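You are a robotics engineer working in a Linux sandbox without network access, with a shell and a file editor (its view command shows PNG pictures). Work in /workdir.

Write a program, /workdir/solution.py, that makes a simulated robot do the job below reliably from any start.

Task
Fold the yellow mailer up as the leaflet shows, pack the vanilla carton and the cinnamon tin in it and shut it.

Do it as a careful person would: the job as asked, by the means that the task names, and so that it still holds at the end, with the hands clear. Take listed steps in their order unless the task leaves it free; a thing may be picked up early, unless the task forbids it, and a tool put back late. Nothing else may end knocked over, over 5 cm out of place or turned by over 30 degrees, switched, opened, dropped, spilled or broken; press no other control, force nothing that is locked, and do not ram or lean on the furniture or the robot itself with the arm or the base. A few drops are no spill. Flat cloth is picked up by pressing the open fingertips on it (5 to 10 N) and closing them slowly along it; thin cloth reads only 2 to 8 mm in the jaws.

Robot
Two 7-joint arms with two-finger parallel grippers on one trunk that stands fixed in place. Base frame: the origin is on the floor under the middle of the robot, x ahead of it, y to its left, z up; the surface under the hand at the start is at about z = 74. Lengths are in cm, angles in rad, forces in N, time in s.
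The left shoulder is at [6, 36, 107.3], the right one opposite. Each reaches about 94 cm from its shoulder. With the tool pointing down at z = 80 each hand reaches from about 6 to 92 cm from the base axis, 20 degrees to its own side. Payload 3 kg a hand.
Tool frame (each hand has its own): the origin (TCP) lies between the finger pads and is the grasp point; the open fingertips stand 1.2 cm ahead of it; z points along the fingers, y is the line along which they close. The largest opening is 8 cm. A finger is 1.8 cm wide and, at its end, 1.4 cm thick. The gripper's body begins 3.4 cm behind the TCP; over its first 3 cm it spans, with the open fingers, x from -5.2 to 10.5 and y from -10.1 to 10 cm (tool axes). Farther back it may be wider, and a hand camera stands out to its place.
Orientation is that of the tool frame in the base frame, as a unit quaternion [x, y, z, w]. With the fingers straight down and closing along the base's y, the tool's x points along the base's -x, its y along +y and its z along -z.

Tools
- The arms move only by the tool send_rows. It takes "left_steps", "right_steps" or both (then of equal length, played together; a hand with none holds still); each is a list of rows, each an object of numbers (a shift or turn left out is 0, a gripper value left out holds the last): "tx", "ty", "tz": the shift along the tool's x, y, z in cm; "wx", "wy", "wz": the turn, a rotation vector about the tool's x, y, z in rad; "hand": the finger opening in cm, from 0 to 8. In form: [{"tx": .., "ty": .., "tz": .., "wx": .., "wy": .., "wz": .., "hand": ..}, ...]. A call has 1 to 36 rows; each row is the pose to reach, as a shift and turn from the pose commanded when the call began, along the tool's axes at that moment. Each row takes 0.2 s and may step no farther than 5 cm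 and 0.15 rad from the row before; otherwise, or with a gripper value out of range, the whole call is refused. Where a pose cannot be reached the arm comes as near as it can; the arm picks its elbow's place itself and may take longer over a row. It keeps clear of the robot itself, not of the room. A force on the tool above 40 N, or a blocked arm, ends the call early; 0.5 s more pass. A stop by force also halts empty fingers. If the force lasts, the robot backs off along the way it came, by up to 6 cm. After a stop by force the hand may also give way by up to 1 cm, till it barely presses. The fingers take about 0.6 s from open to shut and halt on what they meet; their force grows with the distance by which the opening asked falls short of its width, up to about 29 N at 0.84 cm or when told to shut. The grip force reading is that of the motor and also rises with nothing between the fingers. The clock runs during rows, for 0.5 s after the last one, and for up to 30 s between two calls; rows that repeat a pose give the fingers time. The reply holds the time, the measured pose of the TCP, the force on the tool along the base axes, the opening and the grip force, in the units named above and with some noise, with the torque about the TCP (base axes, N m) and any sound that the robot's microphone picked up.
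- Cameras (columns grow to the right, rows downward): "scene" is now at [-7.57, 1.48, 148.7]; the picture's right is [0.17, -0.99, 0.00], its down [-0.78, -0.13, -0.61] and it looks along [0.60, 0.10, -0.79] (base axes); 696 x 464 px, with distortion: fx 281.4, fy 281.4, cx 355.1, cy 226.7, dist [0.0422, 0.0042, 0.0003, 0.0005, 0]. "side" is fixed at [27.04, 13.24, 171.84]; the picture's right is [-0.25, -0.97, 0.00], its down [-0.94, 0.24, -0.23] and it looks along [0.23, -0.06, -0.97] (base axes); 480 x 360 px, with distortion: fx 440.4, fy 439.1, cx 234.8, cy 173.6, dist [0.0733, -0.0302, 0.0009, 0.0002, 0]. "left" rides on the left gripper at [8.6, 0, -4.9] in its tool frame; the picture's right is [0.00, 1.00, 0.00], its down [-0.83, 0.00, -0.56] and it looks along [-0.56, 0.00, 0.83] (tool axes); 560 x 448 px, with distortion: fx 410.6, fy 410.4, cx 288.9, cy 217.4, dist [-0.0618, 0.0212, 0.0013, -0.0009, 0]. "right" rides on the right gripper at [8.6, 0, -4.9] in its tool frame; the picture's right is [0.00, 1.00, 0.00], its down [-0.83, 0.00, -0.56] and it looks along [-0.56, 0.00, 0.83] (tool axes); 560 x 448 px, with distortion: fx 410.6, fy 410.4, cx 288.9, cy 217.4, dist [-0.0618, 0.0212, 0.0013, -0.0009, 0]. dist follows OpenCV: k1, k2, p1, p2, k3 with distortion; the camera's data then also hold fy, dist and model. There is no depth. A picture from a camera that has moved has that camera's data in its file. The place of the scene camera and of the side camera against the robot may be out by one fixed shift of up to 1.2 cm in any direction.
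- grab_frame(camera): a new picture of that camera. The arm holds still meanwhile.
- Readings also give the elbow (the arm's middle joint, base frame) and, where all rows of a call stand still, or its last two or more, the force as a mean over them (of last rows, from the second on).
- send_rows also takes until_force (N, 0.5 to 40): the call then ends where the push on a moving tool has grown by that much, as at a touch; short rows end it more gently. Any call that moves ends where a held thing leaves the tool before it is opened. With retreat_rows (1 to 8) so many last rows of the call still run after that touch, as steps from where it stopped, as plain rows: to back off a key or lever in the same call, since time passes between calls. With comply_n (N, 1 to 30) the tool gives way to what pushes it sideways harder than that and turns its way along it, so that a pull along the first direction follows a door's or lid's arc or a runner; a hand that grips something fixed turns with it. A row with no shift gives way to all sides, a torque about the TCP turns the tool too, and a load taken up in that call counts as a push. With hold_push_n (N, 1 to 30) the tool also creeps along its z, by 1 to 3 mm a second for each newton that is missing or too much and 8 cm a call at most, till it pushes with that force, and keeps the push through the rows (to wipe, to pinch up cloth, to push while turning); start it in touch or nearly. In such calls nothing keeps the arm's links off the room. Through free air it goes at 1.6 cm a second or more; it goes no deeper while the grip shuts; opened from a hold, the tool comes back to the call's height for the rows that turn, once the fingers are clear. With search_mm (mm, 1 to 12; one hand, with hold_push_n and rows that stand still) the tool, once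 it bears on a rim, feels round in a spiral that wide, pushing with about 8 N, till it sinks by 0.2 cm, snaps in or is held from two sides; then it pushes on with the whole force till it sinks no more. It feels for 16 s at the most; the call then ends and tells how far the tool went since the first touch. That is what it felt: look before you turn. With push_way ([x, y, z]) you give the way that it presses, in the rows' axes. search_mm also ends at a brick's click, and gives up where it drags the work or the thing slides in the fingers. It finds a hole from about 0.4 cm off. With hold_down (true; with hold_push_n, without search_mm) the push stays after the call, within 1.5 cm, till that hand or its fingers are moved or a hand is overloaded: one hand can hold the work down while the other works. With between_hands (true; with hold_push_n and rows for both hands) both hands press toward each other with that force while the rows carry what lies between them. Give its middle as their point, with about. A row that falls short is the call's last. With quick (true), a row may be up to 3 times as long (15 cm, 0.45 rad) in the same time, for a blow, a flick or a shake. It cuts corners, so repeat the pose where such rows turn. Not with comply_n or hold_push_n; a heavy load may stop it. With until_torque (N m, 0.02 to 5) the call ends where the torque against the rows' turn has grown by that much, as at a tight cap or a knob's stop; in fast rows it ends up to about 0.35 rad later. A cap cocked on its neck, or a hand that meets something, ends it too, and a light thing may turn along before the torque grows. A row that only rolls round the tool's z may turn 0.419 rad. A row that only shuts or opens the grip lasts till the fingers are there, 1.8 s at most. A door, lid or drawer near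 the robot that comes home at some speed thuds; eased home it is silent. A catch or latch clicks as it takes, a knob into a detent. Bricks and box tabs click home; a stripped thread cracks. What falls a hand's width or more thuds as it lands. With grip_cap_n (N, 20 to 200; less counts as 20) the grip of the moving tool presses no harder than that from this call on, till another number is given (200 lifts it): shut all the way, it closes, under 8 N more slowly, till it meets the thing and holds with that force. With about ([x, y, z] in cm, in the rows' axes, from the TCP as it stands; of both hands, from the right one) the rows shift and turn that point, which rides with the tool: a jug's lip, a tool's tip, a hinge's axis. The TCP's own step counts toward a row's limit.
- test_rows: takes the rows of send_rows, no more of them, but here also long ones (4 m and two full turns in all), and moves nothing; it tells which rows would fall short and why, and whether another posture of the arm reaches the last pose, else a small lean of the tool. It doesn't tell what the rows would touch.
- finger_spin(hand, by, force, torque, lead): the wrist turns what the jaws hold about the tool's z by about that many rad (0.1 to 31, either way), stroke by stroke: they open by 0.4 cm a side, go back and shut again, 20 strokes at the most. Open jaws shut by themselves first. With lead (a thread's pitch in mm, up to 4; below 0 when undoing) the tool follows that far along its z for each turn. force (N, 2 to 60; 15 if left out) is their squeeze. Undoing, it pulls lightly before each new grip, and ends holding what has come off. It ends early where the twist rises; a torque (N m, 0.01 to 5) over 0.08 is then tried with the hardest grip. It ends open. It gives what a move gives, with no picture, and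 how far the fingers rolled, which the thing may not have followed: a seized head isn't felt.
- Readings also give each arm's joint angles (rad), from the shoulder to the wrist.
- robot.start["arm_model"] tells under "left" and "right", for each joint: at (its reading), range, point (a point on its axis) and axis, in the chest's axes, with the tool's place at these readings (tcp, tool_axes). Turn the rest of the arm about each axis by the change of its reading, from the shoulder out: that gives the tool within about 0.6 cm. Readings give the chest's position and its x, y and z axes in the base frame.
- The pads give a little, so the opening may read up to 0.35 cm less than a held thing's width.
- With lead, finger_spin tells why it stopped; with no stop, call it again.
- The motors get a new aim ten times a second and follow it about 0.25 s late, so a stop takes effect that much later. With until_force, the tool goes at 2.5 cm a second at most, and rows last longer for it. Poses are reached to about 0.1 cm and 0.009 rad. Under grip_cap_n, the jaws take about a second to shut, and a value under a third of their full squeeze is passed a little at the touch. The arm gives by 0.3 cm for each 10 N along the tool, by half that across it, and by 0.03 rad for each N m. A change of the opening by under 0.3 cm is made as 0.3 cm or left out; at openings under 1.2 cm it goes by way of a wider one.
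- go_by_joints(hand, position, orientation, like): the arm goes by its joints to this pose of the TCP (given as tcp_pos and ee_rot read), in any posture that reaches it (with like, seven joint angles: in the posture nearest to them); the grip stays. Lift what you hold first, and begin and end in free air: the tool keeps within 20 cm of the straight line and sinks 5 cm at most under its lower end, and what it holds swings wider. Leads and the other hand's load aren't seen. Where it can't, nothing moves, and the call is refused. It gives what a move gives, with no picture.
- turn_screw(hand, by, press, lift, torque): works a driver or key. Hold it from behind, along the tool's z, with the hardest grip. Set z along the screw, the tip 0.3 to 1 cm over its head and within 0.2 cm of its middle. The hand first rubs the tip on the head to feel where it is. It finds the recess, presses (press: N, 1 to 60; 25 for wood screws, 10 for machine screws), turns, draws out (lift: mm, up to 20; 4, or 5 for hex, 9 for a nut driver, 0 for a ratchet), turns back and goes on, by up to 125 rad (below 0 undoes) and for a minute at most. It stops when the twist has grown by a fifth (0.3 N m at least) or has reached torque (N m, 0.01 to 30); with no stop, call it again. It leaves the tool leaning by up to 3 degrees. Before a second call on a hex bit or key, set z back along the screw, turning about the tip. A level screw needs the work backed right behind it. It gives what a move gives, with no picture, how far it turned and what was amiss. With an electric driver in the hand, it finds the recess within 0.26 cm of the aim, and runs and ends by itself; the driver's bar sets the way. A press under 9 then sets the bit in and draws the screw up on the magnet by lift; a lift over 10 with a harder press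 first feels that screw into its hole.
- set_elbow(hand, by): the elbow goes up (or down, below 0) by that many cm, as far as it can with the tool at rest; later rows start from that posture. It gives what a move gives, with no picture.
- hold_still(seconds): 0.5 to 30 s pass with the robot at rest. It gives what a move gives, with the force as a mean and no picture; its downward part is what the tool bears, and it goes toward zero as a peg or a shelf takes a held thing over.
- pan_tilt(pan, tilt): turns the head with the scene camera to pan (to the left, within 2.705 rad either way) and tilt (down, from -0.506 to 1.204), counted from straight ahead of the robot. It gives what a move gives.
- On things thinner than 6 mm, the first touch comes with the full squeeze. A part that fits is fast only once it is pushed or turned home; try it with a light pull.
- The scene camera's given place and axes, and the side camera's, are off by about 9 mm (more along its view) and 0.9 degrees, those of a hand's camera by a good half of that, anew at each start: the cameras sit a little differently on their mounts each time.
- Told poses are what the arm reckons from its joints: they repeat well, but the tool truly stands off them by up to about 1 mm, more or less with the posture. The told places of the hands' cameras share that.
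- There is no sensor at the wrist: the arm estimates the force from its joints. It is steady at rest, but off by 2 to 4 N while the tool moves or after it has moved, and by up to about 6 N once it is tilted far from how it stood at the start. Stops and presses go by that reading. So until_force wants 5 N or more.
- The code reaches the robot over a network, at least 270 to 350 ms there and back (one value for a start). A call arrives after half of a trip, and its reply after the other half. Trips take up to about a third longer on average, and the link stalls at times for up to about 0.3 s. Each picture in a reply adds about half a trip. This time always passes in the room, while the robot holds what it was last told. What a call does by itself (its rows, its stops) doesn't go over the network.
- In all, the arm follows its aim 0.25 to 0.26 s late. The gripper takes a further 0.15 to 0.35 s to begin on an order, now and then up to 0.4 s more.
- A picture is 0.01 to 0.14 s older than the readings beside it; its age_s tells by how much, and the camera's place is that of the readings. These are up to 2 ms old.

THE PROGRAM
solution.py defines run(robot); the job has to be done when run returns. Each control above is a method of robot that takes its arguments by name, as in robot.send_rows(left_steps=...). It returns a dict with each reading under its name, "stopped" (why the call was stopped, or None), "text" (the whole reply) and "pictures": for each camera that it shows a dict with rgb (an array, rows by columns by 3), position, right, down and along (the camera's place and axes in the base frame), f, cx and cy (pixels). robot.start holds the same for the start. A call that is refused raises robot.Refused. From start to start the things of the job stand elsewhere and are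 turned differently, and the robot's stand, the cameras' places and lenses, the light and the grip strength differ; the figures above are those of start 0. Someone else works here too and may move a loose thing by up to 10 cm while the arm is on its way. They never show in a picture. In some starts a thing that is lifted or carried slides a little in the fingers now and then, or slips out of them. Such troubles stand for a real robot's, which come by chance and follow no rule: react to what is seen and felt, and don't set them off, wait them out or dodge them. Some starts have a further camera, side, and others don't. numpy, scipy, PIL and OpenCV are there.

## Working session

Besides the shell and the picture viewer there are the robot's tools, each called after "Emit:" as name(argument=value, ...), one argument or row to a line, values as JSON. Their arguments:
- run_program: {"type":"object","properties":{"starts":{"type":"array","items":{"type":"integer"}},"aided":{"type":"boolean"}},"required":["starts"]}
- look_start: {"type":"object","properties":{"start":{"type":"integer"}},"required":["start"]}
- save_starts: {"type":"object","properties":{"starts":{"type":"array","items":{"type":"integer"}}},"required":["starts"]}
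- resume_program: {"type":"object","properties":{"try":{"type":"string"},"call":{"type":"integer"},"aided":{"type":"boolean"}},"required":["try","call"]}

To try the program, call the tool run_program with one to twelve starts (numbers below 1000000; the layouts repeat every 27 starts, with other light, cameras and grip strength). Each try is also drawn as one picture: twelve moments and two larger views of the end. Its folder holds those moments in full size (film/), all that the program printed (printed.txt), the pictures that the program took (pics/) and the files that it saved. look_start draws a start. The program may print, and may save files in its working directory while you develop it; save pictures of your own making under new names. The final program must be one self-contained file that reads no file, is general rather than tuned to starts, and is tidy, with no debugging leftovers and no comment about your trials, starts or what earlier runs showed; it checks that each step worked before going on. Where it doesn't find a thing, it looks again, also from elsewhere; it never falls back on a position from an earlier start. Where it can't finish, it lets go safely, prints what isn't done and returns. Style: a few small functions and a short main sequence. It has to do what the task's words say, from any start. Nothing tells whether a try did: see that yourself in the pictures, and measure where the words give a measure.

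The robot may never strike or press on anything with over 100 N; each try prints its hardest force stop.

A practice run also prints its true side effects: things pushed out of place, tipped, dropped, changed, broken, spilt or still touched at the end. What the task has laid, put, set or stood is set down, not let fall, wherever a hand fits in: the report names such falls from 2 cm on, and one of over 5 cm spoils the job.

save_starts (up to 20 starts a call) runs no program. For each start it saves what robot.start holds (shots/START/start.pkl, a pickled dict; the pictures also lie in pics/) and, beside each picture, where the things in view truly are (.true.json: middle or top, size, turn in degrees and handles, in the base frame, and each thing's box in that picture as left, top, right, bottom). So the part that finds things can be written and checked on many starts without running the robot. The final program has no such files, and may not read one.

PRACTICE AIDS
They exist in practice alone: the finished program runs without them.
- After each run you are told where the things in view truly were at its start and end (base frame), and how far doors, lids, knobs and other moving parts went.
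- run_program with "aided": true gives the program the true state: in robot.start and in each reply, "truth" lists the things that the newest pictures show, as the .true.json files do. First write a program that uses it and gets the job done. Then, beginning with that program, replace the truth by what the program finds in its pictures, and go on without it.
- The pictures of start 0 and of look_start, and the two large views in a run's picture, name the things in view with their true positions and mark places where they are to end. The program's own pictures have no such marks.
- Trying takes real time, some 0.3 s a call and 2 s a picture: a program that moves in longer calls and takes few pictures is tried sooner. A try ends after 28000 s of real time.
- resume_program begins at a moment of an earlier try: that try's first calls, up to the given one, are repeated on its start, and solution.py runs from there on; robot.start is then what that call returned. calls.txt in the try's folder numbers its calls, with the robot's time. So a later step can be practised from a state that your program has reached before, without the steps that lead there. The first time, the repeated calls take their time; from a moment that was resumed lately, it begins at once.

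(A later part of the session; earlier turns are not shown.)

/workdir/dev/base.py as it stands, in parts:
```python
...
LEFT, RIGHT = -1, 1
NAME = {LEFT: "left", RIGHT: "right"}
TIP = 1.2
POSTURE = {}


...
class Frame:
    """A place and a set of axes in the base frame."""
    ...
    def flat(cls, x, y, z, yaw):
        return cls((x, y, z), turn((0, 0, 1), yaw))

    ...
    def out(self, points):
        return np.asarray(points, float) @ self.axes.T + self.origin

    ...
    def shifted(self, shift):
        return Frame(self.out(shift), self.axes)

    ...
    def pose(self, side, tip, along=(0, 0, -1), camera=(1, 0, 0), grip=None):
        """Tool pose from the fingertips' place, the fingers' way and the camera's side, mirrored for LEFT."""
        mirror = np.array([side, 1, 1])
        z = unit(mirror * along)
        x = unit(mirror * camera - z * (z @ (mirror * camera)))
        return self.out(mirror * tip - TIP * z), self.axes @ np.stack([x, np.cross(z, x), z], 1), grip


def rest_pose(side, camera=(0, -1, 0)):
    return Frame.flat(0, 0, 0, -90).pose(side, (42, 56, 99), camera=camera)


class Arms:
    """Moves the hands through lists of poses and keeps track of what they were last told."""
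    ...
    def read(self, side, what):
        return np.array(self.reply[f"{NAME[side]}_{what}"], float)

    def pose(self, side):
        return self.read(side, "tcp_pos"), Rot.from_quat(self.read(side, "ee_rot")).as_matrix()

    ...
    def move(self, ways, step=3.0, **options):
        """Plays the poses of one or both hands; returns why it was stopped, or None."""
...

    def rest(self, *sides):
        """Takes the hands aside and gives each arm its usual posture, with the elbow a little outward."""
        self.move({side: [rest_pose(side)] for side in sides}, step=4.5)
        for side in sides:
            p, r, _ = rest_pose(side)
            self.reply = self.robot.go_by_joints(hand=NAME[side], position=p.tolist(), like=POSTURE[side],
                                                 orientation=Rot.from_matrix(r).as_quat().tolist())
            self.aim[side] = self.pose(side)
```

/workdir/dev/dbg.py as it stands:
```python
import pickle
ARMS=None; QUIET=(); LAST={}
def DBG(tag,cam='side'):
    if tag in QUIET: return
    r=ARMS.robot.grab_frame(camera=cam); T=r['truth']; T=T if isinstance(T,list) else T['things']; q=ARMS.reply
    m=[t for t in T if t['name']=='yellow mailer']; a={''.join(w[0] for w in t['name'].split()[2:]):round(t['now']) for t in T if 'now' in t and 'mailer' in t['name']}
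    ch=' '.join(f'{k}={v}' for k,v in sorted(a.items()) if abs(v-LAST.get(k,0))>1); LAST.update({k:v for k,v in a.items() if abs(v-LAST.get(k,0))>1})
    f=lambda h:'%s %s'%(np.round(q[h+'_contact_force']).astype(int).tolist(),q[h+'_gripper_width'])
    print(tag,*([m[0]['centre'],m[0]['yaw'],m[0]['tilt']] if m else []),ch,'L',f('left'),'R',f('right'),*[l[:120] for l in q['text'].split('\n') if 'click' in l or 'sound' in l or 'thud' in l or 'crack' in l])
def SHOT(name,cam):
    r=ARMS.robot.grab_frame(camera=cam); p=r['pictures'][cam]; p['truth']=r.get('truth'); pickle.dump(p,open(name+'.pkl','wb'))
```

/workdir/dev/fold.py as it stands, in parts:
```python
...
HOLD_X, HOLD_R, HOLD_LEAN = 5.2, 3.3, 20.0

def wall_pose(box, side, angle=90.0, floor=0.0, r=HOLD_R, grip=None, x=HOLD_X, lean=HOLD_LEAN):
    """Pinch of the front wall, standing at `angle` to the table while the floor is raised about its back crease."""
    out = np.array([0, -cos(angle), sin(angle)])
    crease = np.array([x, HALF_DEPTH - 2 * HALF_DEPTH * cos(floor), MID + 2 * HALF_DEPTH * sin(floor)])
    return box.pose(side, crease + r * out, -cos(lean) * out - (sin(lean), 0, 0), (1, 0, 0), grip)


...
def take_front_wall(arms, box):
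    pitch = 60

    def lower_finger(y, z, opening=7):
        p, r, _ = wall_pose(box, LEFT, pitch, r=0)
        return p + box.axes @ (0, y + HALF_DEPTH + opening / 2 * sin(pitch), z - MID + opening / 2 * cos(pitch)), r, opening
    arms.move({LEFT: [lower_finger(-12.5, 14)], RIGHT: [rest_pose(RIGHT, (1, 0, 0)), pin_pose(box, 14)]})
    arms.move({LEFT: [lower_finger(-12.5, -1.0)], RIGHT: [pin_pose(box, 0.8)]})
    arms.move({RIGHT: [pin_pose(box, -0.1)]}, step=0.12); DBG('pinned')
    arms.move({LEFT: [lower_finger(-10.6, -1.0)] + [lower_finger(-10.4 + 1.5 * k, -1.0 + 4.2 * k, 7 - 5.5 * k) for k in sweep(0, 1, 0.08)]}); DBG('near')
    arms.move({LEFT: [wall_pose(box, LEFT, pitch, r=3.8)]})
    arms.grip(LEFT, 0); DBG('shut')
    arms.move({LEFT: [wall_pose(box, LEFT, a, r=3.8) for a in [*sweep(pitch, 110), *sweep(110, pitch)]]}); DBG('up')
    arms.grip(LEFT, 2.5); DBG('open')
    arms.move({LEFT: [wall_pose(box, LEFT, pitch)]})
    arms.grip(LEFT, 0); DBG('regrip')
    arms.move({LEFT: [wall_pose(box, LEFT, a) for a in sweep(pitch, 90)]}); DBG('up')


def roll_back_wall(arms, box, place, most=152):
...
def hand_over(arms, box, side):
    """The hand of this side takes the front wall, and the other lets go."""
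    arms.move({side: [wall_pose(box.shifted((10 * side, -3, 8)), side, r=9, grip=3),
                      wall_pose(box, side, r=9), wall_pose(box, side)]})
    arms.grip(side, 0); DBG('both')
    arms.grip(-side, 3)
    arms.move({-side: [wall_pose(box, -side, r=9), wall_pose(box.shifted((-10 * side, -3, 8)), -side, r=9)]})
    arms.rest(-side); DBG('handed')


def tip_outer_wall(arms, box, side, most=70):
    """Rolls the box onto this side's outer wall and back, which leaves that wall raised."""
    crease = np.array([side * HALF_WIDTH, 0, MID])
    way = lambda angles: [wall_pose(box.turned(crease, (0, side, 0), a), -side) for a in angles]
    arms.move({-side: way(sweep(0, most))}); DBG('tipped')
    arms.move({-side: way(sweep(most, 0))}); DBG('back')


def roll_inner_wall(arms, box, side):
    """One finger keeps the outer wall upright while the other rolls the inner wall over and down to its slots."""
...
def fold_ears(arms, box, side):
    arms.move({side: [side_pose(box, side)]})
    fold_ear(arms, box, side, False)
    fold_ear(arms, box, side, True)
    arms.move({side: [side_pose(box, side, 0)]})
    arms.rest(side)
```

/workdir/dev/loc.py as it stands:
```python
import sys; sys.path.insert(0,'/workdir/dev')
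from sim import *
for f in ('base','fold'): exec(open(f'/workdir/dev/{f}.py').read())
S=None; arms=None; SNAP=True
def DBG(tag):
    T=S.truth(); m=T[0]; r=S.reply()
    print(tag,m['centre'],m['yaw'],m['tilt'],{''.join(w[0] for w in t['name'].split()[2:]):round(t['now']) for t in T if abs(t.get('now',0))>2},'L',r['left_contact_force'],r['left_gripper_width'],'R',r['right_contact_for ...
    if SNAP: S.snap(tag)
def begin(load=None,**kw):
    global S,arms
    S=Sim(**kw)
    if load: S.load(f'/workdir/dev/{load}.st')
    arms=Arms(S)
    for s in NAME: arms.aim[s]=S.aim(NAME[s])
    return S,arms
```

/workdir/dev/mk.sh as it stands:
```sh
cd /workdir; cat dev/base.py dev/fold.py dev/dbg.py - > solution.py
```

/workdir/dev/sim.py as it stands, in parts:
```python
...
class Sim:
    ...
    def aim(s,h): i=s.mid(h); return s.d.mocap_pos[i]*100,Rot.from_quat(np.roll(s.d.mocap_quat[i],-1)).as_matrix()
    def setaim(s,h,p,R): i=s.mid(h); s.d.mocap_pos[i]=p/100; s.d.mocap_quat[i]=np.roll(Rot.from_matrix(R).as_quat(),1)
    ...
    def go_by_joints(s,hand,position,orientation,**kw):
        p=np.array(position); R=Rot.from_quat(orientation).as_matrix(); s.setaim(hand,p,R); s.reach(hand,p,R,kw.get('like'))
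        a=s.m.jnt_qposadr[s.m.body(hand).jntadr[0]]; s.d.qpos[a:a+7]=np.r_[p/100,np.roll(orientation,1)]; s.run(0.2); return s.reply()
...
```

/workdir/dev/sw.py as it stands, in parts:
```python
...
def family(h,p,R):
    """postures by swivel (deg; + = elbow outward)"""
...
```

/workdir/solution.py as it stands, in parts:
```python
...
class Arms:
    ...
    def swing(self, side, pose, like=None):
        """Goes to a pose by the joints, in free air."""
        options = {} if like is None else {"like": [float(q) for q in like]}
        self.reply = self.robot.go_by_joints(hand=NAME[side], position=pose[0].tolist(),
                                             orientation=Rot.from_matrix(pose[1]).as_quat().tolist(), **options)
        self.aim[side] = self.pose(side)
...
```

View /workdir/v/m_scene0.png

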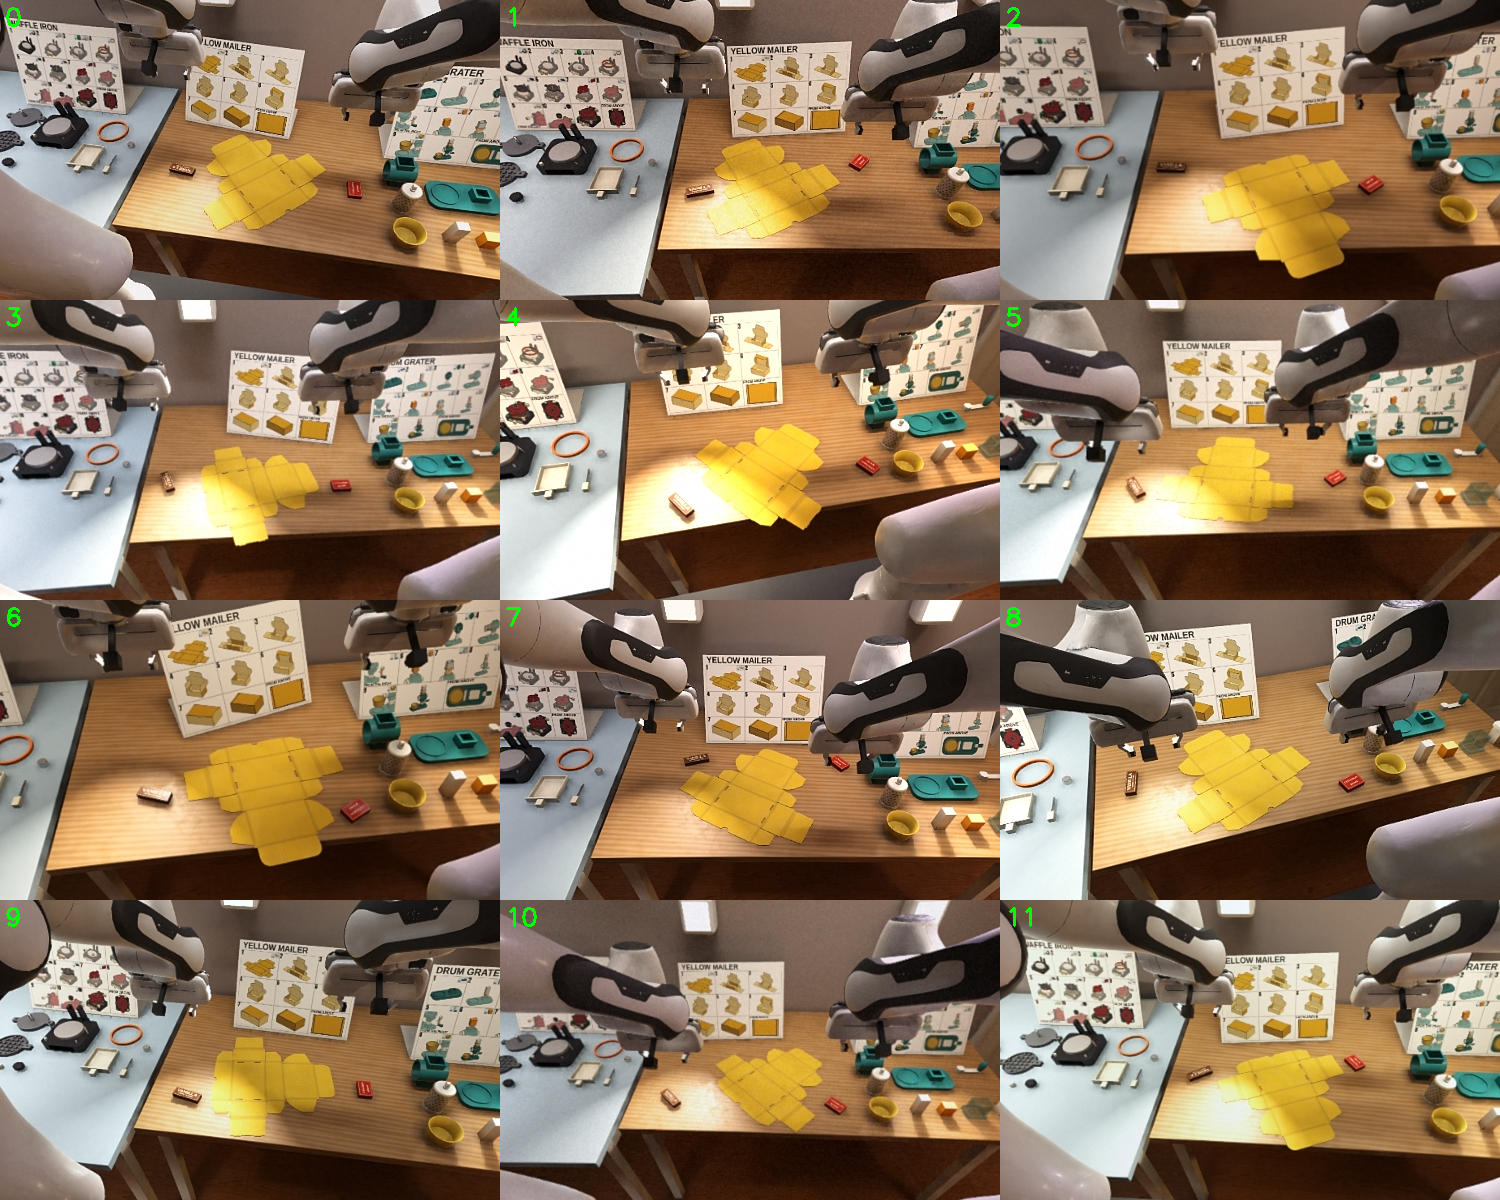

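```bash
cd /workdir
cat > dev/k2.py <<'E'
exec(open('/workdir/dev/loc.py').read())
import sw
def DBG(t): pass
def record(f):
    begin(); S.physics=False; L={'left':[],'right':[]}
    S.reach=lambda h,p,R,like=None: L[h].append((p,R))
    POSTURE.update({s:None for s in NAME})
    f(); return L
def play(h,poses,q):
    lo,hi=np.array(kin.MODEL[h]['range']).T; worst=(9,0,0)
    for i,(p,R) in enumerate(poses):
        q,e,mg=kin.ik(h,p,R,q,it=30)
        worst=min(worst,(round(float(mg),2),int(np.minimum(q-lo,hi-q).argmin()+1),i))
        if mg<=0: break
    return worst
if __name__=='__main__':
  for edge in (28.5,33.5,43.5):
    for y0,y1 in ((-3.5,7.5),(-8,-5)):
        box=Frame.flat(edge+6.4,y0,74,-90); pl=Frame.flat(53,y1,74,-90)
        start=wall_pose(box.shifted((0,0,20)),LEFT)
        def f():
            arms.aim[LEFT]=start[:2]; S.setaim('left',*start[:2])
            take_front_wall(arms,box); roll_back_wall(arms,box,pl)
        L=record(f); fam=sw.family('left',*start[:2])
        print(edge,y0,len(L['left']))
        for k in sorted(fam):
            if 15<=k<=90: print('   ',k,fam[k][2].round(2),play('left',L['left'],fam[k][2]))
E
time python dev/k2.py
```

```text
28.5 -3.5 145
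    15 [ 1.56 -0.49 -0.73  2.81 -0.21  0.44 -0.54] (0.0, 6, 24)
    30 [ 1.83 -0.65 -1.05  2.78 -0.65  0.54 -0.22] (0.0, 7, 28)
    45 [ 2.   -0.88 -1.23  2.74 -0.97  0.71 -0.01] (0.0, 7, 26)
    60 [ 2.11 -1.14 -1.3   2.71 -1.19  0.94  0.12] (0.0, 1, 28)
    75 [ 2.18 -1.37 -1.33  2.69 -1.33  1.15  0.19] (0.13, 4, 3)
    90 [ 2.21 -1.49 -1.33  2.69 -1.39  1.26  0.21] (0.12, 4, 3)
28.5 -8 145
    15 [ 1.86 -0.42 -0.94  2.7  -0.3   0.42 -0.41] (0.0, 7, 50)
    30 [ 2.1  -0.63 -1.22  2.66 -0.75  0.55 -0.09] (0.0, 7, 28)
    45 [ 2.21 -0.85 -1.32  2.63 -1.02  0.71  0.09] (0.0, 7, 27)
    60 [ 2.3  -1.12 -1.36  2.6  -1.24  0.95  0.21] (0.0, 1, 27)
    75 [ 2.33 -1.24 -1.37  2.59 -1.31  1.05  0.24] (0.0, 1, 28)
    90 [ 2.38 -1.48 -1.36  2.58 -1.44  1.27  0.28] (0.09, 1, 28)
33.5 -3.5 145
    15 [ 1.66 -0.42 -0.89  2.71 -0.17  0.46 -0.66] (0.0, 6, 56)
    30 [ 1.91 -0.62 -1.19  2.68 -0.62  0.55 -0.34] (0.0, 7, 27)
    45 [ 2.05 -0.87 -1.32  2.64 -0.95  0.73 -0.11] (0.0, 1, 27)
    60 [ 2.11 -1.08 -1.36  2.61 -1.14  0.9  -0.  ] (0.0, 1, 142)
    75 [ 2.16 -1.26 -1.37  2.6  -1.25  1.06  0.06] (0.18, 1, 110)
    90 [ 2.21 -1.5  -1.36  2.59 -1.39  1.27  0.11] (0.18, 2, 110)
33.5 -8 145
    15 [ 1.96 -0.37 -1.11  2.61 -0.22  0.45 -0.55] (0.0, 7, 48)
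    30 [ 2.16 -0.61 -1.34  2.57 -0.7   0.56 -0.22] (0.0, 7, 27)
    45 [ 2.24 -0.84 -1.41  2.53 -0.98  0.72 -0.03] (0.0, 1, 26)
    60 [ 2.29 -1.06 -1.42  2.51 -1.16  0.9   0.07] (0.0, 1, 28)
    75 [ 2.33 -1.24 -1.41  2.5  -1.28  1.05  0.13] (0.08, 1, 28)
    90 [ 2.37 -1.48 -1.38  2.49 -1.42  1.27  0.17] (0.11, 1, 110)
43.5 -3.5 146
    15 [ 1.92 -0.2  -1.25  2.46  0.17  0.53 -1.05] (0.0, 6, 27)
    30 [ 2.13 -0.57 -1.49  2.44 -0.51  0.6  -0.56] (0.0, 6, 27)
    45 [ 2.18 -0.84 -1.5   2.4  -0.87  0.76 -0.33] (0.0, 1, 63)
    60 [ 2.2  -1.06 -1.48  2.38 -1.07  0.92 -0.21] (0.0, 1, 108)
    75 [ 2.23 -1.23 -1.46  2.36 -1.2   1.06 -0.15] (0.0, 1, 109)
    90 [ 2.26 -1.47 -1.41  2.35 -1.35  1.27 -0.09] (0.0, 1, 109)
43.5 -8 145
    15 [-0.76  0.2   1.5   2.37  0.12  0.52 -0.94] (0.0, 6, 53)
    30 [-0.8   0.57  1.53  2.35 -0.55  0.6  -0.48] (0.0, 6, 66)
    45 [-0.79  0.85  1.57  2.31 -0.9   0.77 -0.25] (0.0, 4, 112)
    60 [-0.79  0.96  1.59  2.3  -1.01  0.85 -0.19] (0.0, 4, 112)
    75 [-0.76  1.24  1.66  2.27 -1.24  1.08 -0.08] (0.0, 4, 112)
    90 [-0.73  1.48  1.72  2.26 -1.39  1.28 -0.04] (0.0, 4, 112)
real	0m3.058s
user	0m3.079s
sys	0m0.088s
```

```bash
cd /workdir; cat > dev/k3.py <<'E'
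__name__='x'
exec(open('/workdir/dev/k2.py').read())
for lean in (10,0,-10):
  wall_pose.__defaults__=(90.0,0.0,HOLD_R,None,HOLD_X,lean)
  for edge in (28.5,33.5,43.5):
    for y0,y1 in ((-3.5,7.5),(-8,-5),(-14,-5)):
        box=Frame.flat(edge+6.4,y0,74,-90); pl=Frame.flat(53,y1,74,-90)
        start=wall_pose(box.shifted((0,0,20)),LEFT)
        def f():
            arms.aim[LEFT]=start[:2]; S.setaim('left',*start[:2])
            take_front_wall(arms,box); roll_back_wall(arms,box,pl)
        L=record(f); fam=sw.family('left',*start[:2])
        def flip(q):
            q=q.copy()
            if q[1]<0: q[0]-=np.pi*np.sign(q[0]); q[1]*=-1; q[2]-=np.pi*np.sign(q[2])
            return q
        print(lean,edge,y0,' '.join('%d:%s/%s@%d'%(k,*play('left',L['left'],flip(fam[k][2]))) for k in sorted(fam) if 15<=k<=90), flip(fam[45][2]).round(2))
E
time python dev/k3.py
```

```text
10 28.5 -3.5 15:0.0/3@3 30:0.0/3@53 45:0.0/3@51 60:0.21/4@3 75:0.21/4@3 90:0.18/2@110 [-1.02  0.87  1.93  2.64 -0.93  0.94  0.03]
10 28.5 -8 15:0.0/6@51 30:0.0/6@53 45:0.35/4@3 60:0.35/4@3 75:0.28/2@110 90:0.12/2@110 [-0.82  0.85  1.82  2.53 -0.96  0.95  0.1 ]
10 28.5 -14 15:0.0/3@50 30:0.0/3@50 45:0.43/2@110 60:0.34/2@110 75:0.22/2@110 90:0.08/2@110 [-0.58  0.7   1.69  2.38 -0.85  0.87  0.09]
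10 33.5 -3.5 15:0.0/6@53 30:0.0/3@52 45:0.29/4@3 60:0.28/4@3 75:0.27/4@3 90:0.15/2@110 [-0.99  0.86  1.84  2.55 -0.93  0.95 -0.07]
10 33.5 -8 15:0.0/6@52 30:0.0/6@52 45:0.0/6@29 60:0.4/2@110 75:0.25/2@110 90:0.12/2@110 [-0.83  0.72  1.76  2.45 -0.83  0.87 -0.08]
10 33.5 -14 15:0.0/3@50 30:0.4/2@110 45:0.37/2@110 60:0.29/2@110 75:0.2/2@110 90:0.09/2@110 [-0.56  0.7   1.6   2.3  -0.83  0.88 -0.02]
10 43.5 -3.5 15:0.0/6@28 30:0.0/6@29 45:0.0/6@145 60:0.0/6@145 75:0.0/6@144 90:0.12/2@57 [-0.89  0.71  1.64  2.33 -0.78  0.89 -0.33]
10 43.5 -8 15:0.0/4@114 30:0.0/4@114 45:0.0/4@114 60:0.0/4@114 75:0.0/4@114 90:0.0/4@114 [-0.7   0.81  1.57  2.22 -0.88  0.97 -0.22]
10 43.5 -14 15:0.0/4@116 30:0.0/4@116 45:0.0/4@116 60:0.0/4@116 75:0.0/4@116 90:0.0/6@141 [-0.46  0.76  1.43  2.08 -0.82  0.95 -0.2 ]
0 28.5 -3.5 15:0.0/3@50 30:0.0/3@50 45:0.0/3@51 60:0.3/4@3 75:0.3/4@3 90:0.18/2@110 [-0.9   0.82  1.91  2.54 -0.87  1.13  0.05]
0 28.5 -8 15:0.0/3@50 30:0.0/3@50 45:0.41/4@3 60:0.43/4@3 75:0.3/2@110 90:0.14/2@110 [-0.72  0.73  1.81  2.43 -0.82  1.09  0.06]
0 28.5 -14 15:0.0/3@51 30:0.46/2@110 45:0.43/2@110 60:0.33/2@110 75:0.22/2@110 90:0.09/2@110 [-0.45  0.68  1.63  2.27 -0.79  1.08  0.08]
0 33.5 -3.5 15:0.0/3@50 30:0.0/3@50 45:0.34/4@3 60:0.35/4@3 75:0.31/2@110 90:0.17/2@110 [-0.88  0.79  1.82  2.45 -0.87  1.13 -0.06]
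0 33.5 -8 15:0.0/3@50 30:0.0/3@50 45:0.45/2@110 60:0.35/2@110 75:0.25/2@110 90:0.13/2@56 [-0.7   0.69  1.72  2.35 -0.79  1.07 -0.06]
0 33.5 -14 15:0.35/2@110 30:0.33/2@110 45:0.29/2@110 60:0.27/2@110 75:0.18/2@110 90:0.07/2@56 [-0.42  0.81  1.58  2.17 -0.9   1.18  0.05]
0 43.5 -3.5 15:0.0/3@50 30:0.0/4@115 45:0.0/4@115 60:0.32/2@108 75:0.25/2@108 90:0.12/2@57 [-0.75  0.79  1.62  2.22 -0.89  1.16 -0.23]
0 43.5 -8 15:0.0/4@115 30:0.0/4@115 45:0.32/2@106 60:0.31/2@106 75:0.28/2@105 90:0.1/2@56 [-0.58  0.79  1.53  2.11 -0.88  1.17 -0.19]
0 43.5 -14 15:0.0/4@118 30:0.0/4@118 45:0.0/4@118 60:0.0/4@118 75:0.0/4@118 90:0.0/4@118 [-0.32  0.71  1.35  1.96 -0.78  1.14 -0.21]
-10 28.5 -3.5 15:0.0/3@51 30:0.0/3@52 45:0.0/3@53 60:0.4/4@3 75:0.32/2@110 90:0.16/2@110 [-0.79  0.69  1.87  2.44 -0.76  1.26  0.01]
-10 28.5 -8 15:0.0/3@52 30:0.0/3@53 45:0.5/2@110 60:0.4/2@110 75:0.27/2@110 90:0.13/2@56 [-0.55  0.72  1.73  2.31 -0.79  1.3   0.07]
-10 28.5 -14 15:0.44/2@110 30:0.41/2@110 45:0.37/2@110 60:0.31/2@110 75:0.22/2@110 90:0.1/2@56 [-0.28  0.76  1.57  2.13 -0.82  1.35  0.12]
-10 33.5 -3.5 15:0.0/3@51 30:0.0/3@52 45:0.43/4@3 60:0.4/2@110 75:0.29/2@110 90:0.17/2@56 [-0.74  0.7   1.77  2.35 -0.8   1.28 -0.06]
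-10 33.5 -8 15:0.0/3@52 30:0.41/2@110 45:0.39/2@110 60:0.33/2@110 75:0.24/2@110 90:0.13/2@56 [-0.53  0.7   1.64  2.23 -0.79  1.3  -0.03]
-10 33.5 -14 15:0.37/2@108 30:0.34/2@108 45:0.32/2@108 60:0.28/2@108 75:0.22/2@108 90:0.11/2@56 [-0.26  0.7   1.47  2.05 -0.78  1.32 -0.01]
-10 43.5 -3.5 15:0.34/2@107 30:0.33/2@107 45:0.0/4@116 60:0.3/2@107 75:0.27/2@107 90:0.14/2@57 [-0.61  0.81  1.58  2.12 -0.92  1.38 -0.18]
-10 43.5 -8 15:0.44/2@104 30:0.41/2@104 45:0.39/2@104 60:0.34/2@104 75:0.28/2@104 90:0.11/2@56 [-0.42  0.71  1.44  2.01 -0.82  1.33 -0.2 ]
-10 43.5 -14 15:0.0/4@120 30:0.0/4@120 45:0.0/4@120 60:0.0/4@120 75:0.0/4@120 90:0.0/4@120 [-0.17  0.75  1.3   1.83 -0.82  1.37 -0.18]
real	0m20.226s
user	0m20.144s
sys	0m0.109s
```

```bash
cd /workdir; python - <<'E'
import re
b=open('dev/base.py').read()
b=b.replace('POSTURE = {}\n','REST_POSTURE = [-1.42, 0.7, 1.48, 2.15, -0.8, 1.08, 0.47]\nEDGE_POSTURE = [-0.9, 1.05, 1.85, 2.4, -1.05, 1.28, 0.05]\n')
b=b.replace('(42, 56, 99)','(40, 60, 96)')
i=b.index('    def rest(self')
b=b[:i]+'''    def swing(self, side, pose, posture):
        """Goes through free air to a pose, with the arm as near to this posture as it can be."""
        self.reply = self.robot.go_by_joints(hand=NAME[side], position=pose[0].tolist(), like=posture,
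                                             orientation=Rot.from_matrix(pose[1]).as_quat().tolist())
        self.aim[side] = pose[:2]

    def rest(self, *sides):
        self.move({side: [rest_pose(side)] for side in sides}, step=4.5)
        for side in sides:
            self.swing(side, rest_pose(side), REST_POSTURE)
'''
open('dev/base.py','w').write(b)
f=open('dev/fold.py').read()
f=f.replace("r=HOLD_R, grip=None, x=HOLD_X, lean=HOLD_LEAN):","r=HOLD_R, grip=None, x=HOLD_X, lean=0):")
f=f.replace("    arms.move({LEFT: [lower_finger(-12.5, 14)], RIGHT","    arms.swing(LEFT, wall_pose(box.shifted((0, 0, 20)), LEFT), EDGE_POSTURE)\n    arms.move({LEFT: [lower_finger(-12.5, 14)], RIGHT")
f=f.replace('''    arms.move({side: [wall_pose(box.shifted((10 * side, -3, 8)), side, r=9, grip=3),
                      wall_pose(box, side, r=9), wall_pose(box, side)]})
''','''    arms.move({side: [wall_pose(box.shifted((10 * side, -3, 8)), side, r=9, grip=3, lean=HOLD_LEAN),
                      wall_pose(box, side, r=9, lean=HOLD_LEAN), wall_pose(box, side, lean=HOLD_LEAN)]})
''')
f=f.replace('''    arms.move({-side: [wall_pose(box, -side, r=9), wall_pose(box.shifted((-10 * side, -3, 8)), -side, r=9)]})
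''','''    p, r = arms.aim[-side]
    arms.move({-side: [(p + (0, 0, 6), r, None), (p + box.axes @ (-10 * side, -3, 14), r, None)]})
''')
f=f.replace("(0, side, 0), a), -side) for a in angles]","(0, side, 0), a), -side, lean=HOLD_LEAN) for a in angles]")
open('dev/fold.py','w').write(f)
E
cat > dev/k1.py <<'E'
exec(open('/workdir/dev/loc.py').read())
def DBG(t): pass
for edge,y0,y1 in ((28.5,-4,7.5),(33.5,-4,-4),(38.5,-4,2),(43.5,-4,7.5),(43.5,-4,-4)):
    begin(); S.physics=False; box=Frame.flat(edge+6.4,y0,74,-90); pl=Frame.flat(53,y1,74,-90); out=[]
    def rep(): out.append(' '.join(f'{h[0]}{v[0]}/{v[1]}' if 'U' not in h else 'X' for h,v in sorted(S.margin.items()))); S.margin={}
    arms.rest(LEFT,RIGHT); S.margin={}
    take_front_wall(arms,box); rep(); roll_back_wall(arms,box,pl); rep(); fold_ears(arms,pl,RIGHT); hand_over(arms,pl,RIGHT); rep(); fold_ears(arms,pl,LEFT); tip_outer_wall(arms,pl,LEFT); roll_inner_wall(arms,pl,LEFT); rep()
    hand_over(arms,pl,LEFT); tip_outer_wall(arms,pl,RIGHT); roll_inner_wall(arms,pl,RIGHT); rep()
    print('  ',edge,y0,y1,' | '.join(out))
E
python dev/k1.py
```

```text
   28.5 -4 7.5 l0.31/4 r0.38/2 | l0.45/4 r0.41/2 | l0.42/4 r0.12/2 | l0.26/2 r0.0/2 X | l0.38/4 r0.0/2 X
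   33.5 -4 -4 l0.37/4 r0.34/2 | l0.4/2 r0.37/2 | l0.59/4 r0.23/2 | l0.16/2 r0.63/2 | l0.49/4 r0.38/2
   38.5 -4 2 l0.44/4 r0.29/2 | l0.3/2 r0.32/2 | l0.5/4 r0.18/2 | l0.22/2 r0.59/2 | l0.42/4 r0.4/2
   43.5 -4 7.5 l0.48/2 r0.24/2 | l0.3/2 X r0.27/2 | l0.35/4 r0.12/2 | l0.26/2 r0.0/2 X | l0.38/4 r0.0/2 X
   43.5 -4 -4 l0.48/2 r0.24/2 | l0.3/2 X r0.27/2 | l0.51/4 r0.23/2 | l0.16/2 r0.63/2 | l0.49/4 r0.38/2
```

```bash
cd /workdir; cat > dev/k1.py <<'E'
exec(open('/workdir/dev/loc.py').read())
def DBG(t): pass
for edge,y0,y1 in ((28.5,-4,10.5),(33.5,-4,-2),(38.5,-3,-2),(43.5,-4,5.5),(43.5,0,-2),(43.5,4,-2)):
    begin(); S.physics=False; box=Frame.flat(edge+6.4,y0,74,-90); p1=Frame.flat(52,y1,74,-90); pl=Frame.flat(52,0,74,-90); out=[]
    def rep(): out.append(' '.join(f'{h[0]}{v[0]}/{v[1]}' if 'U' not in h else 'X'+str(v) for h,v in sorted(S.margin.items()))); S.margin={}
    arms.rest(LEFT,RIGHT); S.margin={}
    take_front_wall(arms,box); rep(); roll_back_wall(arms,box,p1); rep(); fold_ears(arms,p1,RIGHT); arms.move({LEFT:[wall_pose(pl,LEFT)]}); hand_over(arms,pl,RIGHT); rep(); fold_ears(arms,pl,LEFT); tip_outer_wall(arms,pl,LEFT); roll_inner_wall(arms,pl,LEFT); rep()
    hand_over(arms,pl,LEFT); tip_outer_wall(arms,pl,RIGHT); roll_inner_wall(arms,pl,RIGHT); rep()
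    print('  ',edge,y0,y1,' | '.join(out))
E
python dev/k1.py
```

```text
   28.5 -4 10.5 l0.31/4 r0.38/2 | l0.38/4 r0.41/2 | l0.49/4 r0.09/2 | l0.2/2 r0.65/2 | l0.41/4 r0.4/4
   33.5 -4 -2 l0.37/4 r0.34/2 | l0.4/2 r0.37/2 | l0.5/4 r0.22/2 | l0.2/2 r0.65/2 | l0.41/4 r0.4/4
   38.5 -3 -2 l0.41/4 r0.29/2 | l0.32/2 r0.32/2 | l0.5/4 r0.22/2 | l0.2/2 r0.65/2 | l0.41/4 r0.4/4
   43.5 -4 5.5 l0.48/2 r0.24/2 | l0.3/2 X[66.4, 1.2, 84.4] r0.27/2 | l0.42/4 r0.14/2 | l0.2/2 r0.65/2 | l0.41/4 r0.4/4
   43.5 0 -2 l0.43/4 r0.22/2 | l0.0/2 X[46.6, 3.2, 78.6] r0.25/2 | l0.0/2 X[60.0, 40.0, 97.2] r0.22/2 | l0.2/2 r0.65/2 | l0.41/4 r0.4/4
   43.5 4 -2 l0.33/4 r0.2/2 | l0.26/2 r0.23/2 | l0.52/4 r0.22/2 | l0.2/2 r0.65/2 | l0.41/4 r0.4/4
```

```bash
cd /workdir; sh dev/mk.sh <<'E'
def run(robot):
    global ARMS,QUIET
    ARMS=arms=Arms(robot); QUIET=('near','shut','open','100','90','ear0','ear1')
    box=Frame.flat(44.9,-6.1,74,-90); pl=Frame.flat(52,0,74,-90)
    arms.rest(RIGHT)
    take_front_wall(arms,box); roll_back_wall(arms,box,pl); fold_ears(arms,pl,RIGHT); hand_over(arms,pl,RIGHT); fold_ears(arms,pl,LEFT); DBG('ears')
E
```

```text
(no output)
```

Emit:
resume_program(
  try="014_start22",
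  call=7,
  aided=true,
)

```text
start 22: the program ran to its end; ended at 171 s after 70 calls; force stops 5, the hardest at 53 N; side effects: gift mailer front is still touched; picture: runs/020_start22/film.png
truly, at the start (base frame, cm): yellow mailer middle [51.7, -6.1, 74.1], turned -86.0 degrees; vanilla carton middle [58.1, 21.1, 74.8], turned 19.0 degrees; yellow mailer inside top [52.1, -6.1, 74.3], turned -86.0 degrees; cinnamon tin middle [72.9, -24.5, 74.8], turned -99.0 degrees; yellow mailer left inner wall middle [50.4, 12.2, 74.1], turned to 0.0 degrees (shut 90.0, open 0.0); yellow mailer left wall top middle [50.7, 9.0, 74.1], turned to 0.0 degrees (shut 90.0, open 0.0); yellow mailer right inner wall middle [52.9, -24.4, 74.1], turned to 0.0 degrees (shut 90.0, open 0.0); yellow mailer left back ear middle [59.1, 5.3, 74.1], turned to 0.0 degrees (shut 90.0, open 0.0); yellow mailer right wall top middle [52.7, -21.1, 74.1], turned to 0.0 degrees (shut 90.0, open 0.0); yellow mailer left outer wall middle [50.9, 5.7, 74.1], turned to -0.0 degrees (shut 90.0, open 0.0); yellow mailer right back ear middle [60.6, -16.4, 74.1], turned to 0.0 degrees (shut 90.0, open 0.0); yellow mailer right outer wall middle [52.4, -17.9, 74.1], turned to -0.0 degrees (shut 90.0, open 0.0); yellow mailer left lid wing middle [67.6, 4.9, 74.1], turned to 0.0 degrees (shut 90.0, open 0.0); yellow mailer right lid wing middle [68.9, -14.8, 74.1], turned to 0.0 degrees (shut 90.0, open 0.0); yellow mailer left front ear middle [42.7, 4.2, 74.1], turned to -0.0 degrees (shut 90.0, open 0.0); yellow mailer right front ear middle [44.2, -17.5, 74.1], turned to -0.0 degrees (shut 90.0, open 0.0)
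truly, at the end (base frame, cm): yellow mailer middle [51.6, -0.3, 74.7], turned -89.0 degrees; vanilla carton middle [49.8, 20.8, 74.8], turned 15.0 degrees; yellow mailer inside top [52.0, -0.3, 74.8], turned -89.0 degrees; cinnamon tin middle [72.9, -24.5, 74.8], turned -99.0 degrees; yellow mailer right front ear middle [48.8, -9.1, 77.7], turned to 86.4 degrees (shut 90.0, open 0.0); yellow mailer front wall middle [46.2, -0.5, 78.0], turned to 85.9 degrees (shut 90.0, open 0.0); yellow mailer right outer wall middle [51.9, -12.1, 74.5], turned to 1.6 degrees (shut 90.0, open 0.0); yellow mailer right back ear middle [56.8, -9.3, 77.8], turned to 76.7 degrees (shut 90.0, open 0.0); yellow mailer right wall top middle [52.0, -15.4, 74.6], turned to 0.6 degrees (shut 90.0, open 0.0); yellow mailer back wall middle [58.6, -0.2, 76.8], turned to 61.1 degrees (shut 90.0, open 0.0); yellow mailer right inner wall middle [52.0, -18.6, 74.7], turned to 0.6 degrees (shut 90.0, open 0.0); yellow mailer left front ear middle [48.2, 9.0, 78.1], turned to 66.3 degrees (shut 90.0, open 0.0); yellow mailer right lid wing middle [62.4, -10.1, 84.0], turned to -0.1 degrees (shut 90.0, open 0.0); yellow mailer lid middle [62.2, -0.3, 84.2], turned to 10.9 degrees (shut 90.0, open 0.0); yellow mailer left outer wall middle [51.4, 11.5, 75.1], turned to 2.6 degrees (shut 90.0, open 0.0); yellow mailer left back ear middle [56.6, 9.4, 78.0], turned to 60.1 degrees (shut 90.0, open 0.0)
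truly, parts that move: yellow mailer left inner wall turns from 90 (shut) to 0 (open) degrees: 0 at the start, 0 to 8.7 on the way, 2.1 at the end; yellow mailer left wall top turns from 90 (shut) to 0 (open) degrees: 0 at the start, 0 to 8.6 on the way, 2.1 at the end; yellow mailer right inner wall turns from 90 (shut) to 0 (open) degrees: 0 at the start, 0 to 0.7 on the way, 0.6 at the end; yellow mailer left back ear turns from 90 (shut) to 0 (open) degrees: 0 at the start, 0 to 83.2 on the way, 60.1 at the end; yellow mailer right wall top turns from 90 (shut) to 0 (open) degrees: 0 at the start, 0 to 0.9 on the way, 0.6 at the end; yellow mailer left outer wall turns from 90 (shut) to 0 (open) degrees: -0 at the start, -3.6 to 2.8 on the way, 2.6 at the end; yellow mailer right back ear turns from 90 (shut) to 0 (open) degrees: 0 at the start, 0 to 144.8 on the way, 76.7 at the end; yellow mailer right outer wall turns from 90 (shut) to 0 (open) degrees: -0 at the start, -0.7 to 3.1 on the way, 1.6 at the end
inned [44.9, -6.1, 74.2] -90.0 0  L [0, -1, 2] 7.03 R [-1, -2, 9] 7.98
  ! 39.8 ['stopped in row 1 (left hand): the held thing left the tool; the commanded pose is now the measured one']
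up [44.5, -5.8, 74.8] -90.0 4 bw=3 fw=56 L [0, 0, 1] 0.28 R [1, -1, 0] 8.01
regrip [44.7, -5.8, 74.4] -90.0 2 fw=58 L [1, 0, 1] 0.28 R [1, 0, 0] 8.01
up [45.0, -5.8, 74.5] -90.0 3 fw=86 L [1, 0, 1] 0.28 R [0, 0, 0] 8.01
  ! 68.4 ['stopped in row 11 (left hand): the force on the tool passed its limit at 53 N (the readings are from after the stop); the commanded pose is now the measured one']
most [57.7, -5.8, 79.0] -92.0 117 bw=117 fw=12 L [0, 0, 5] 0.28 R [0, 0, 1] 7.98
  ! 70.2 ['stopped in row 3 (left hand): the force on the tool passed its limit at 53 N (the readings are from after the stop) (hand on the other arm); the commanded pose is now the measured one']
  ! 71.8 ['stopped in row 4 (right hand): the force on the tool passed its limit at 50 N (the readings are from after the stop) (hand on the other arm); the commanded pose is now the measured one']
air [55.4, 0.2, 84.0] -89.0 34 bw=56 fw=8 l=9 L [0, 0, -1] 0.28 R [0, 1, 0] 8.01
down [53.1, -0.6, 74.8] -91.0 6 fw=80 lfe=-2 liw=6 low=2 lwt=7 L [-1, -1, 2] 0.28 R [0, 0, 0] 8.01
ear2 [52.9, -0.6, 74.7] -92.0 6 lwt=5 rfe=172 L [-3, 0, 0] 0.28 R [2, 2, 1] 6.05
ear3 [53.1, -0.5, 74.7] -91.0 6 rfe=94 L [0, -1, -1] 0.28 R [-2, 5, 0] 5.99
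ear2 [53.6, 0.1, 75.0] -87.0 2 bw=65 fw=84 lwt=1 rbe=145 L [3, 1, 1] 0.31 R [-5, 2, -1] 0.0
ear3 [53.1, -0.3, 74.8] -91.0 4 bw=62 rbe=77 rfe=86 row=2 L [0, 1, 1] 0.28 R [-2, 4, 1] 0.0
both [52.6, -0.5, 74.8] -92.0 4 liw=1 L [-5, 0, 2] 0.28 R [5, 0, 1] 0.31
handed [52.1, -0.3, 74.7] -90.0 4 fw=86 L [2, 0, -1] 3.0 R [1, 1, 1] 0.28
ear2 [52.0, -1.1, 74.6] -89.0 4 bw=60 lfe=125 L [-1, 24, -5] 5.99 R [-3, -25, 4] 0.28
ear3 [52.0, -0.3, 74.7] -90.0 4 lfe=66 L [-3, -3, -1] 5.99 R [0, -1, 1] 0.28
  ! 159.1 ['stopped in row 5 (left hand): the force on the tool passed its limit at 44 N (the readings are from after the stop); the commanded pose is now the measured one']
ear2 [51.7, -1.0, 74.5] -89.0 4 bw=70 lbe=83 liw=9 low=0 lwt=7 L [-2, -5, 3] 0.0 R [2, 4, 3] 0.28
  ! 162.9 ['stopped in row 13 (left hand): the force on the tool passed its limit at 46 N (the readings are from after the stop); the commanded pose is now the measured one']
ear3 [51.6, -0.2, 74.7] -89.0 4 bw=62 lbe=60 liw=7 L [-6, -4, 4] 0.0 R [1, 2, 0] 0.28
ears [51.6, -0.3, 74.7] -89.0 4 l=11 low=3 L [2, 1, -1] 6.05 R [0, -1, 1] 0.28
```

```bash
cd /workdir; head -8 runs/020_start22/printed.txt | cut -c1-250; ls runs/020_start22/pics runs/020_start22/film
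```

```text
pinned [44.9, -6.1, 74.2] -90.0 0  L [0, -1, 2] 7.03 R [-1, -2, 9] 7.98
  ! 39.8 ['stopped in row 1 (left hand): the held thing left the tool; the commanded pose is now the measured one']
up [44.5, -5.8, 74.8] -90.0 4 bw=3 fw=56 L [0, 0, 1] 0.28 R [1, -1, 0] 8.01
regrip [44.7, -5.8, 74.4] -90.0 2 fw=58 L [1, 0, 1] 0.28 R [1, 0, 0] 8.01
up [45.0, -5.8, 74.5] -90.0 3 fw=86 L [1, 0, 1] 0.28 R [0, 0, 0] 8.01
  ! 68.4 ['stopped in row 11 (left hand): the force on the tool passed its limit at 53 N (the readings are from after the stop); the commanded pose is now the measured one']
most [57.7, -5.8, 79.0] -92.0 117 bw=117 fw=12 L [0, 0, 5] 0.28 R [0, 0, 1] 7.98
  ! 70.2 ['stopped in row 3 (left hand): the force on the tool passed its limit at 53 N (the readings are from after the stop) (hand on the other arm); the commanded pose is now the measured one']
runs/020_start22/film:
00_0s.png
01_12s.png
02_29s.png
03_46s.png
04_57s.png
05_70s.png
06_92s.png
07_106s.png
08_119s.png
09_136s.png
10_159s.png
11_171s.png

runs/020_start22/pics:
020_side.json
020_side.png
028_side.json
028_side.png
033_side.json
033_side.png
035_side.json
035_side.png
039_side.json
039_side.png
047_side.json
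047_side.png
050_side.json
050_side.png
056_side.json
056_side.png
059_side.json
059_side.png
064_side.json
064_side.png
067_side.json
067_side.png
075_side.json
075_side.png
081_side.json
081_side.png
087_side.json
087_side.png
090_side.json
090_side.png
094_side.json
094_side.png
097_side.json
097_side.png
102_side.json
102_side.png
```

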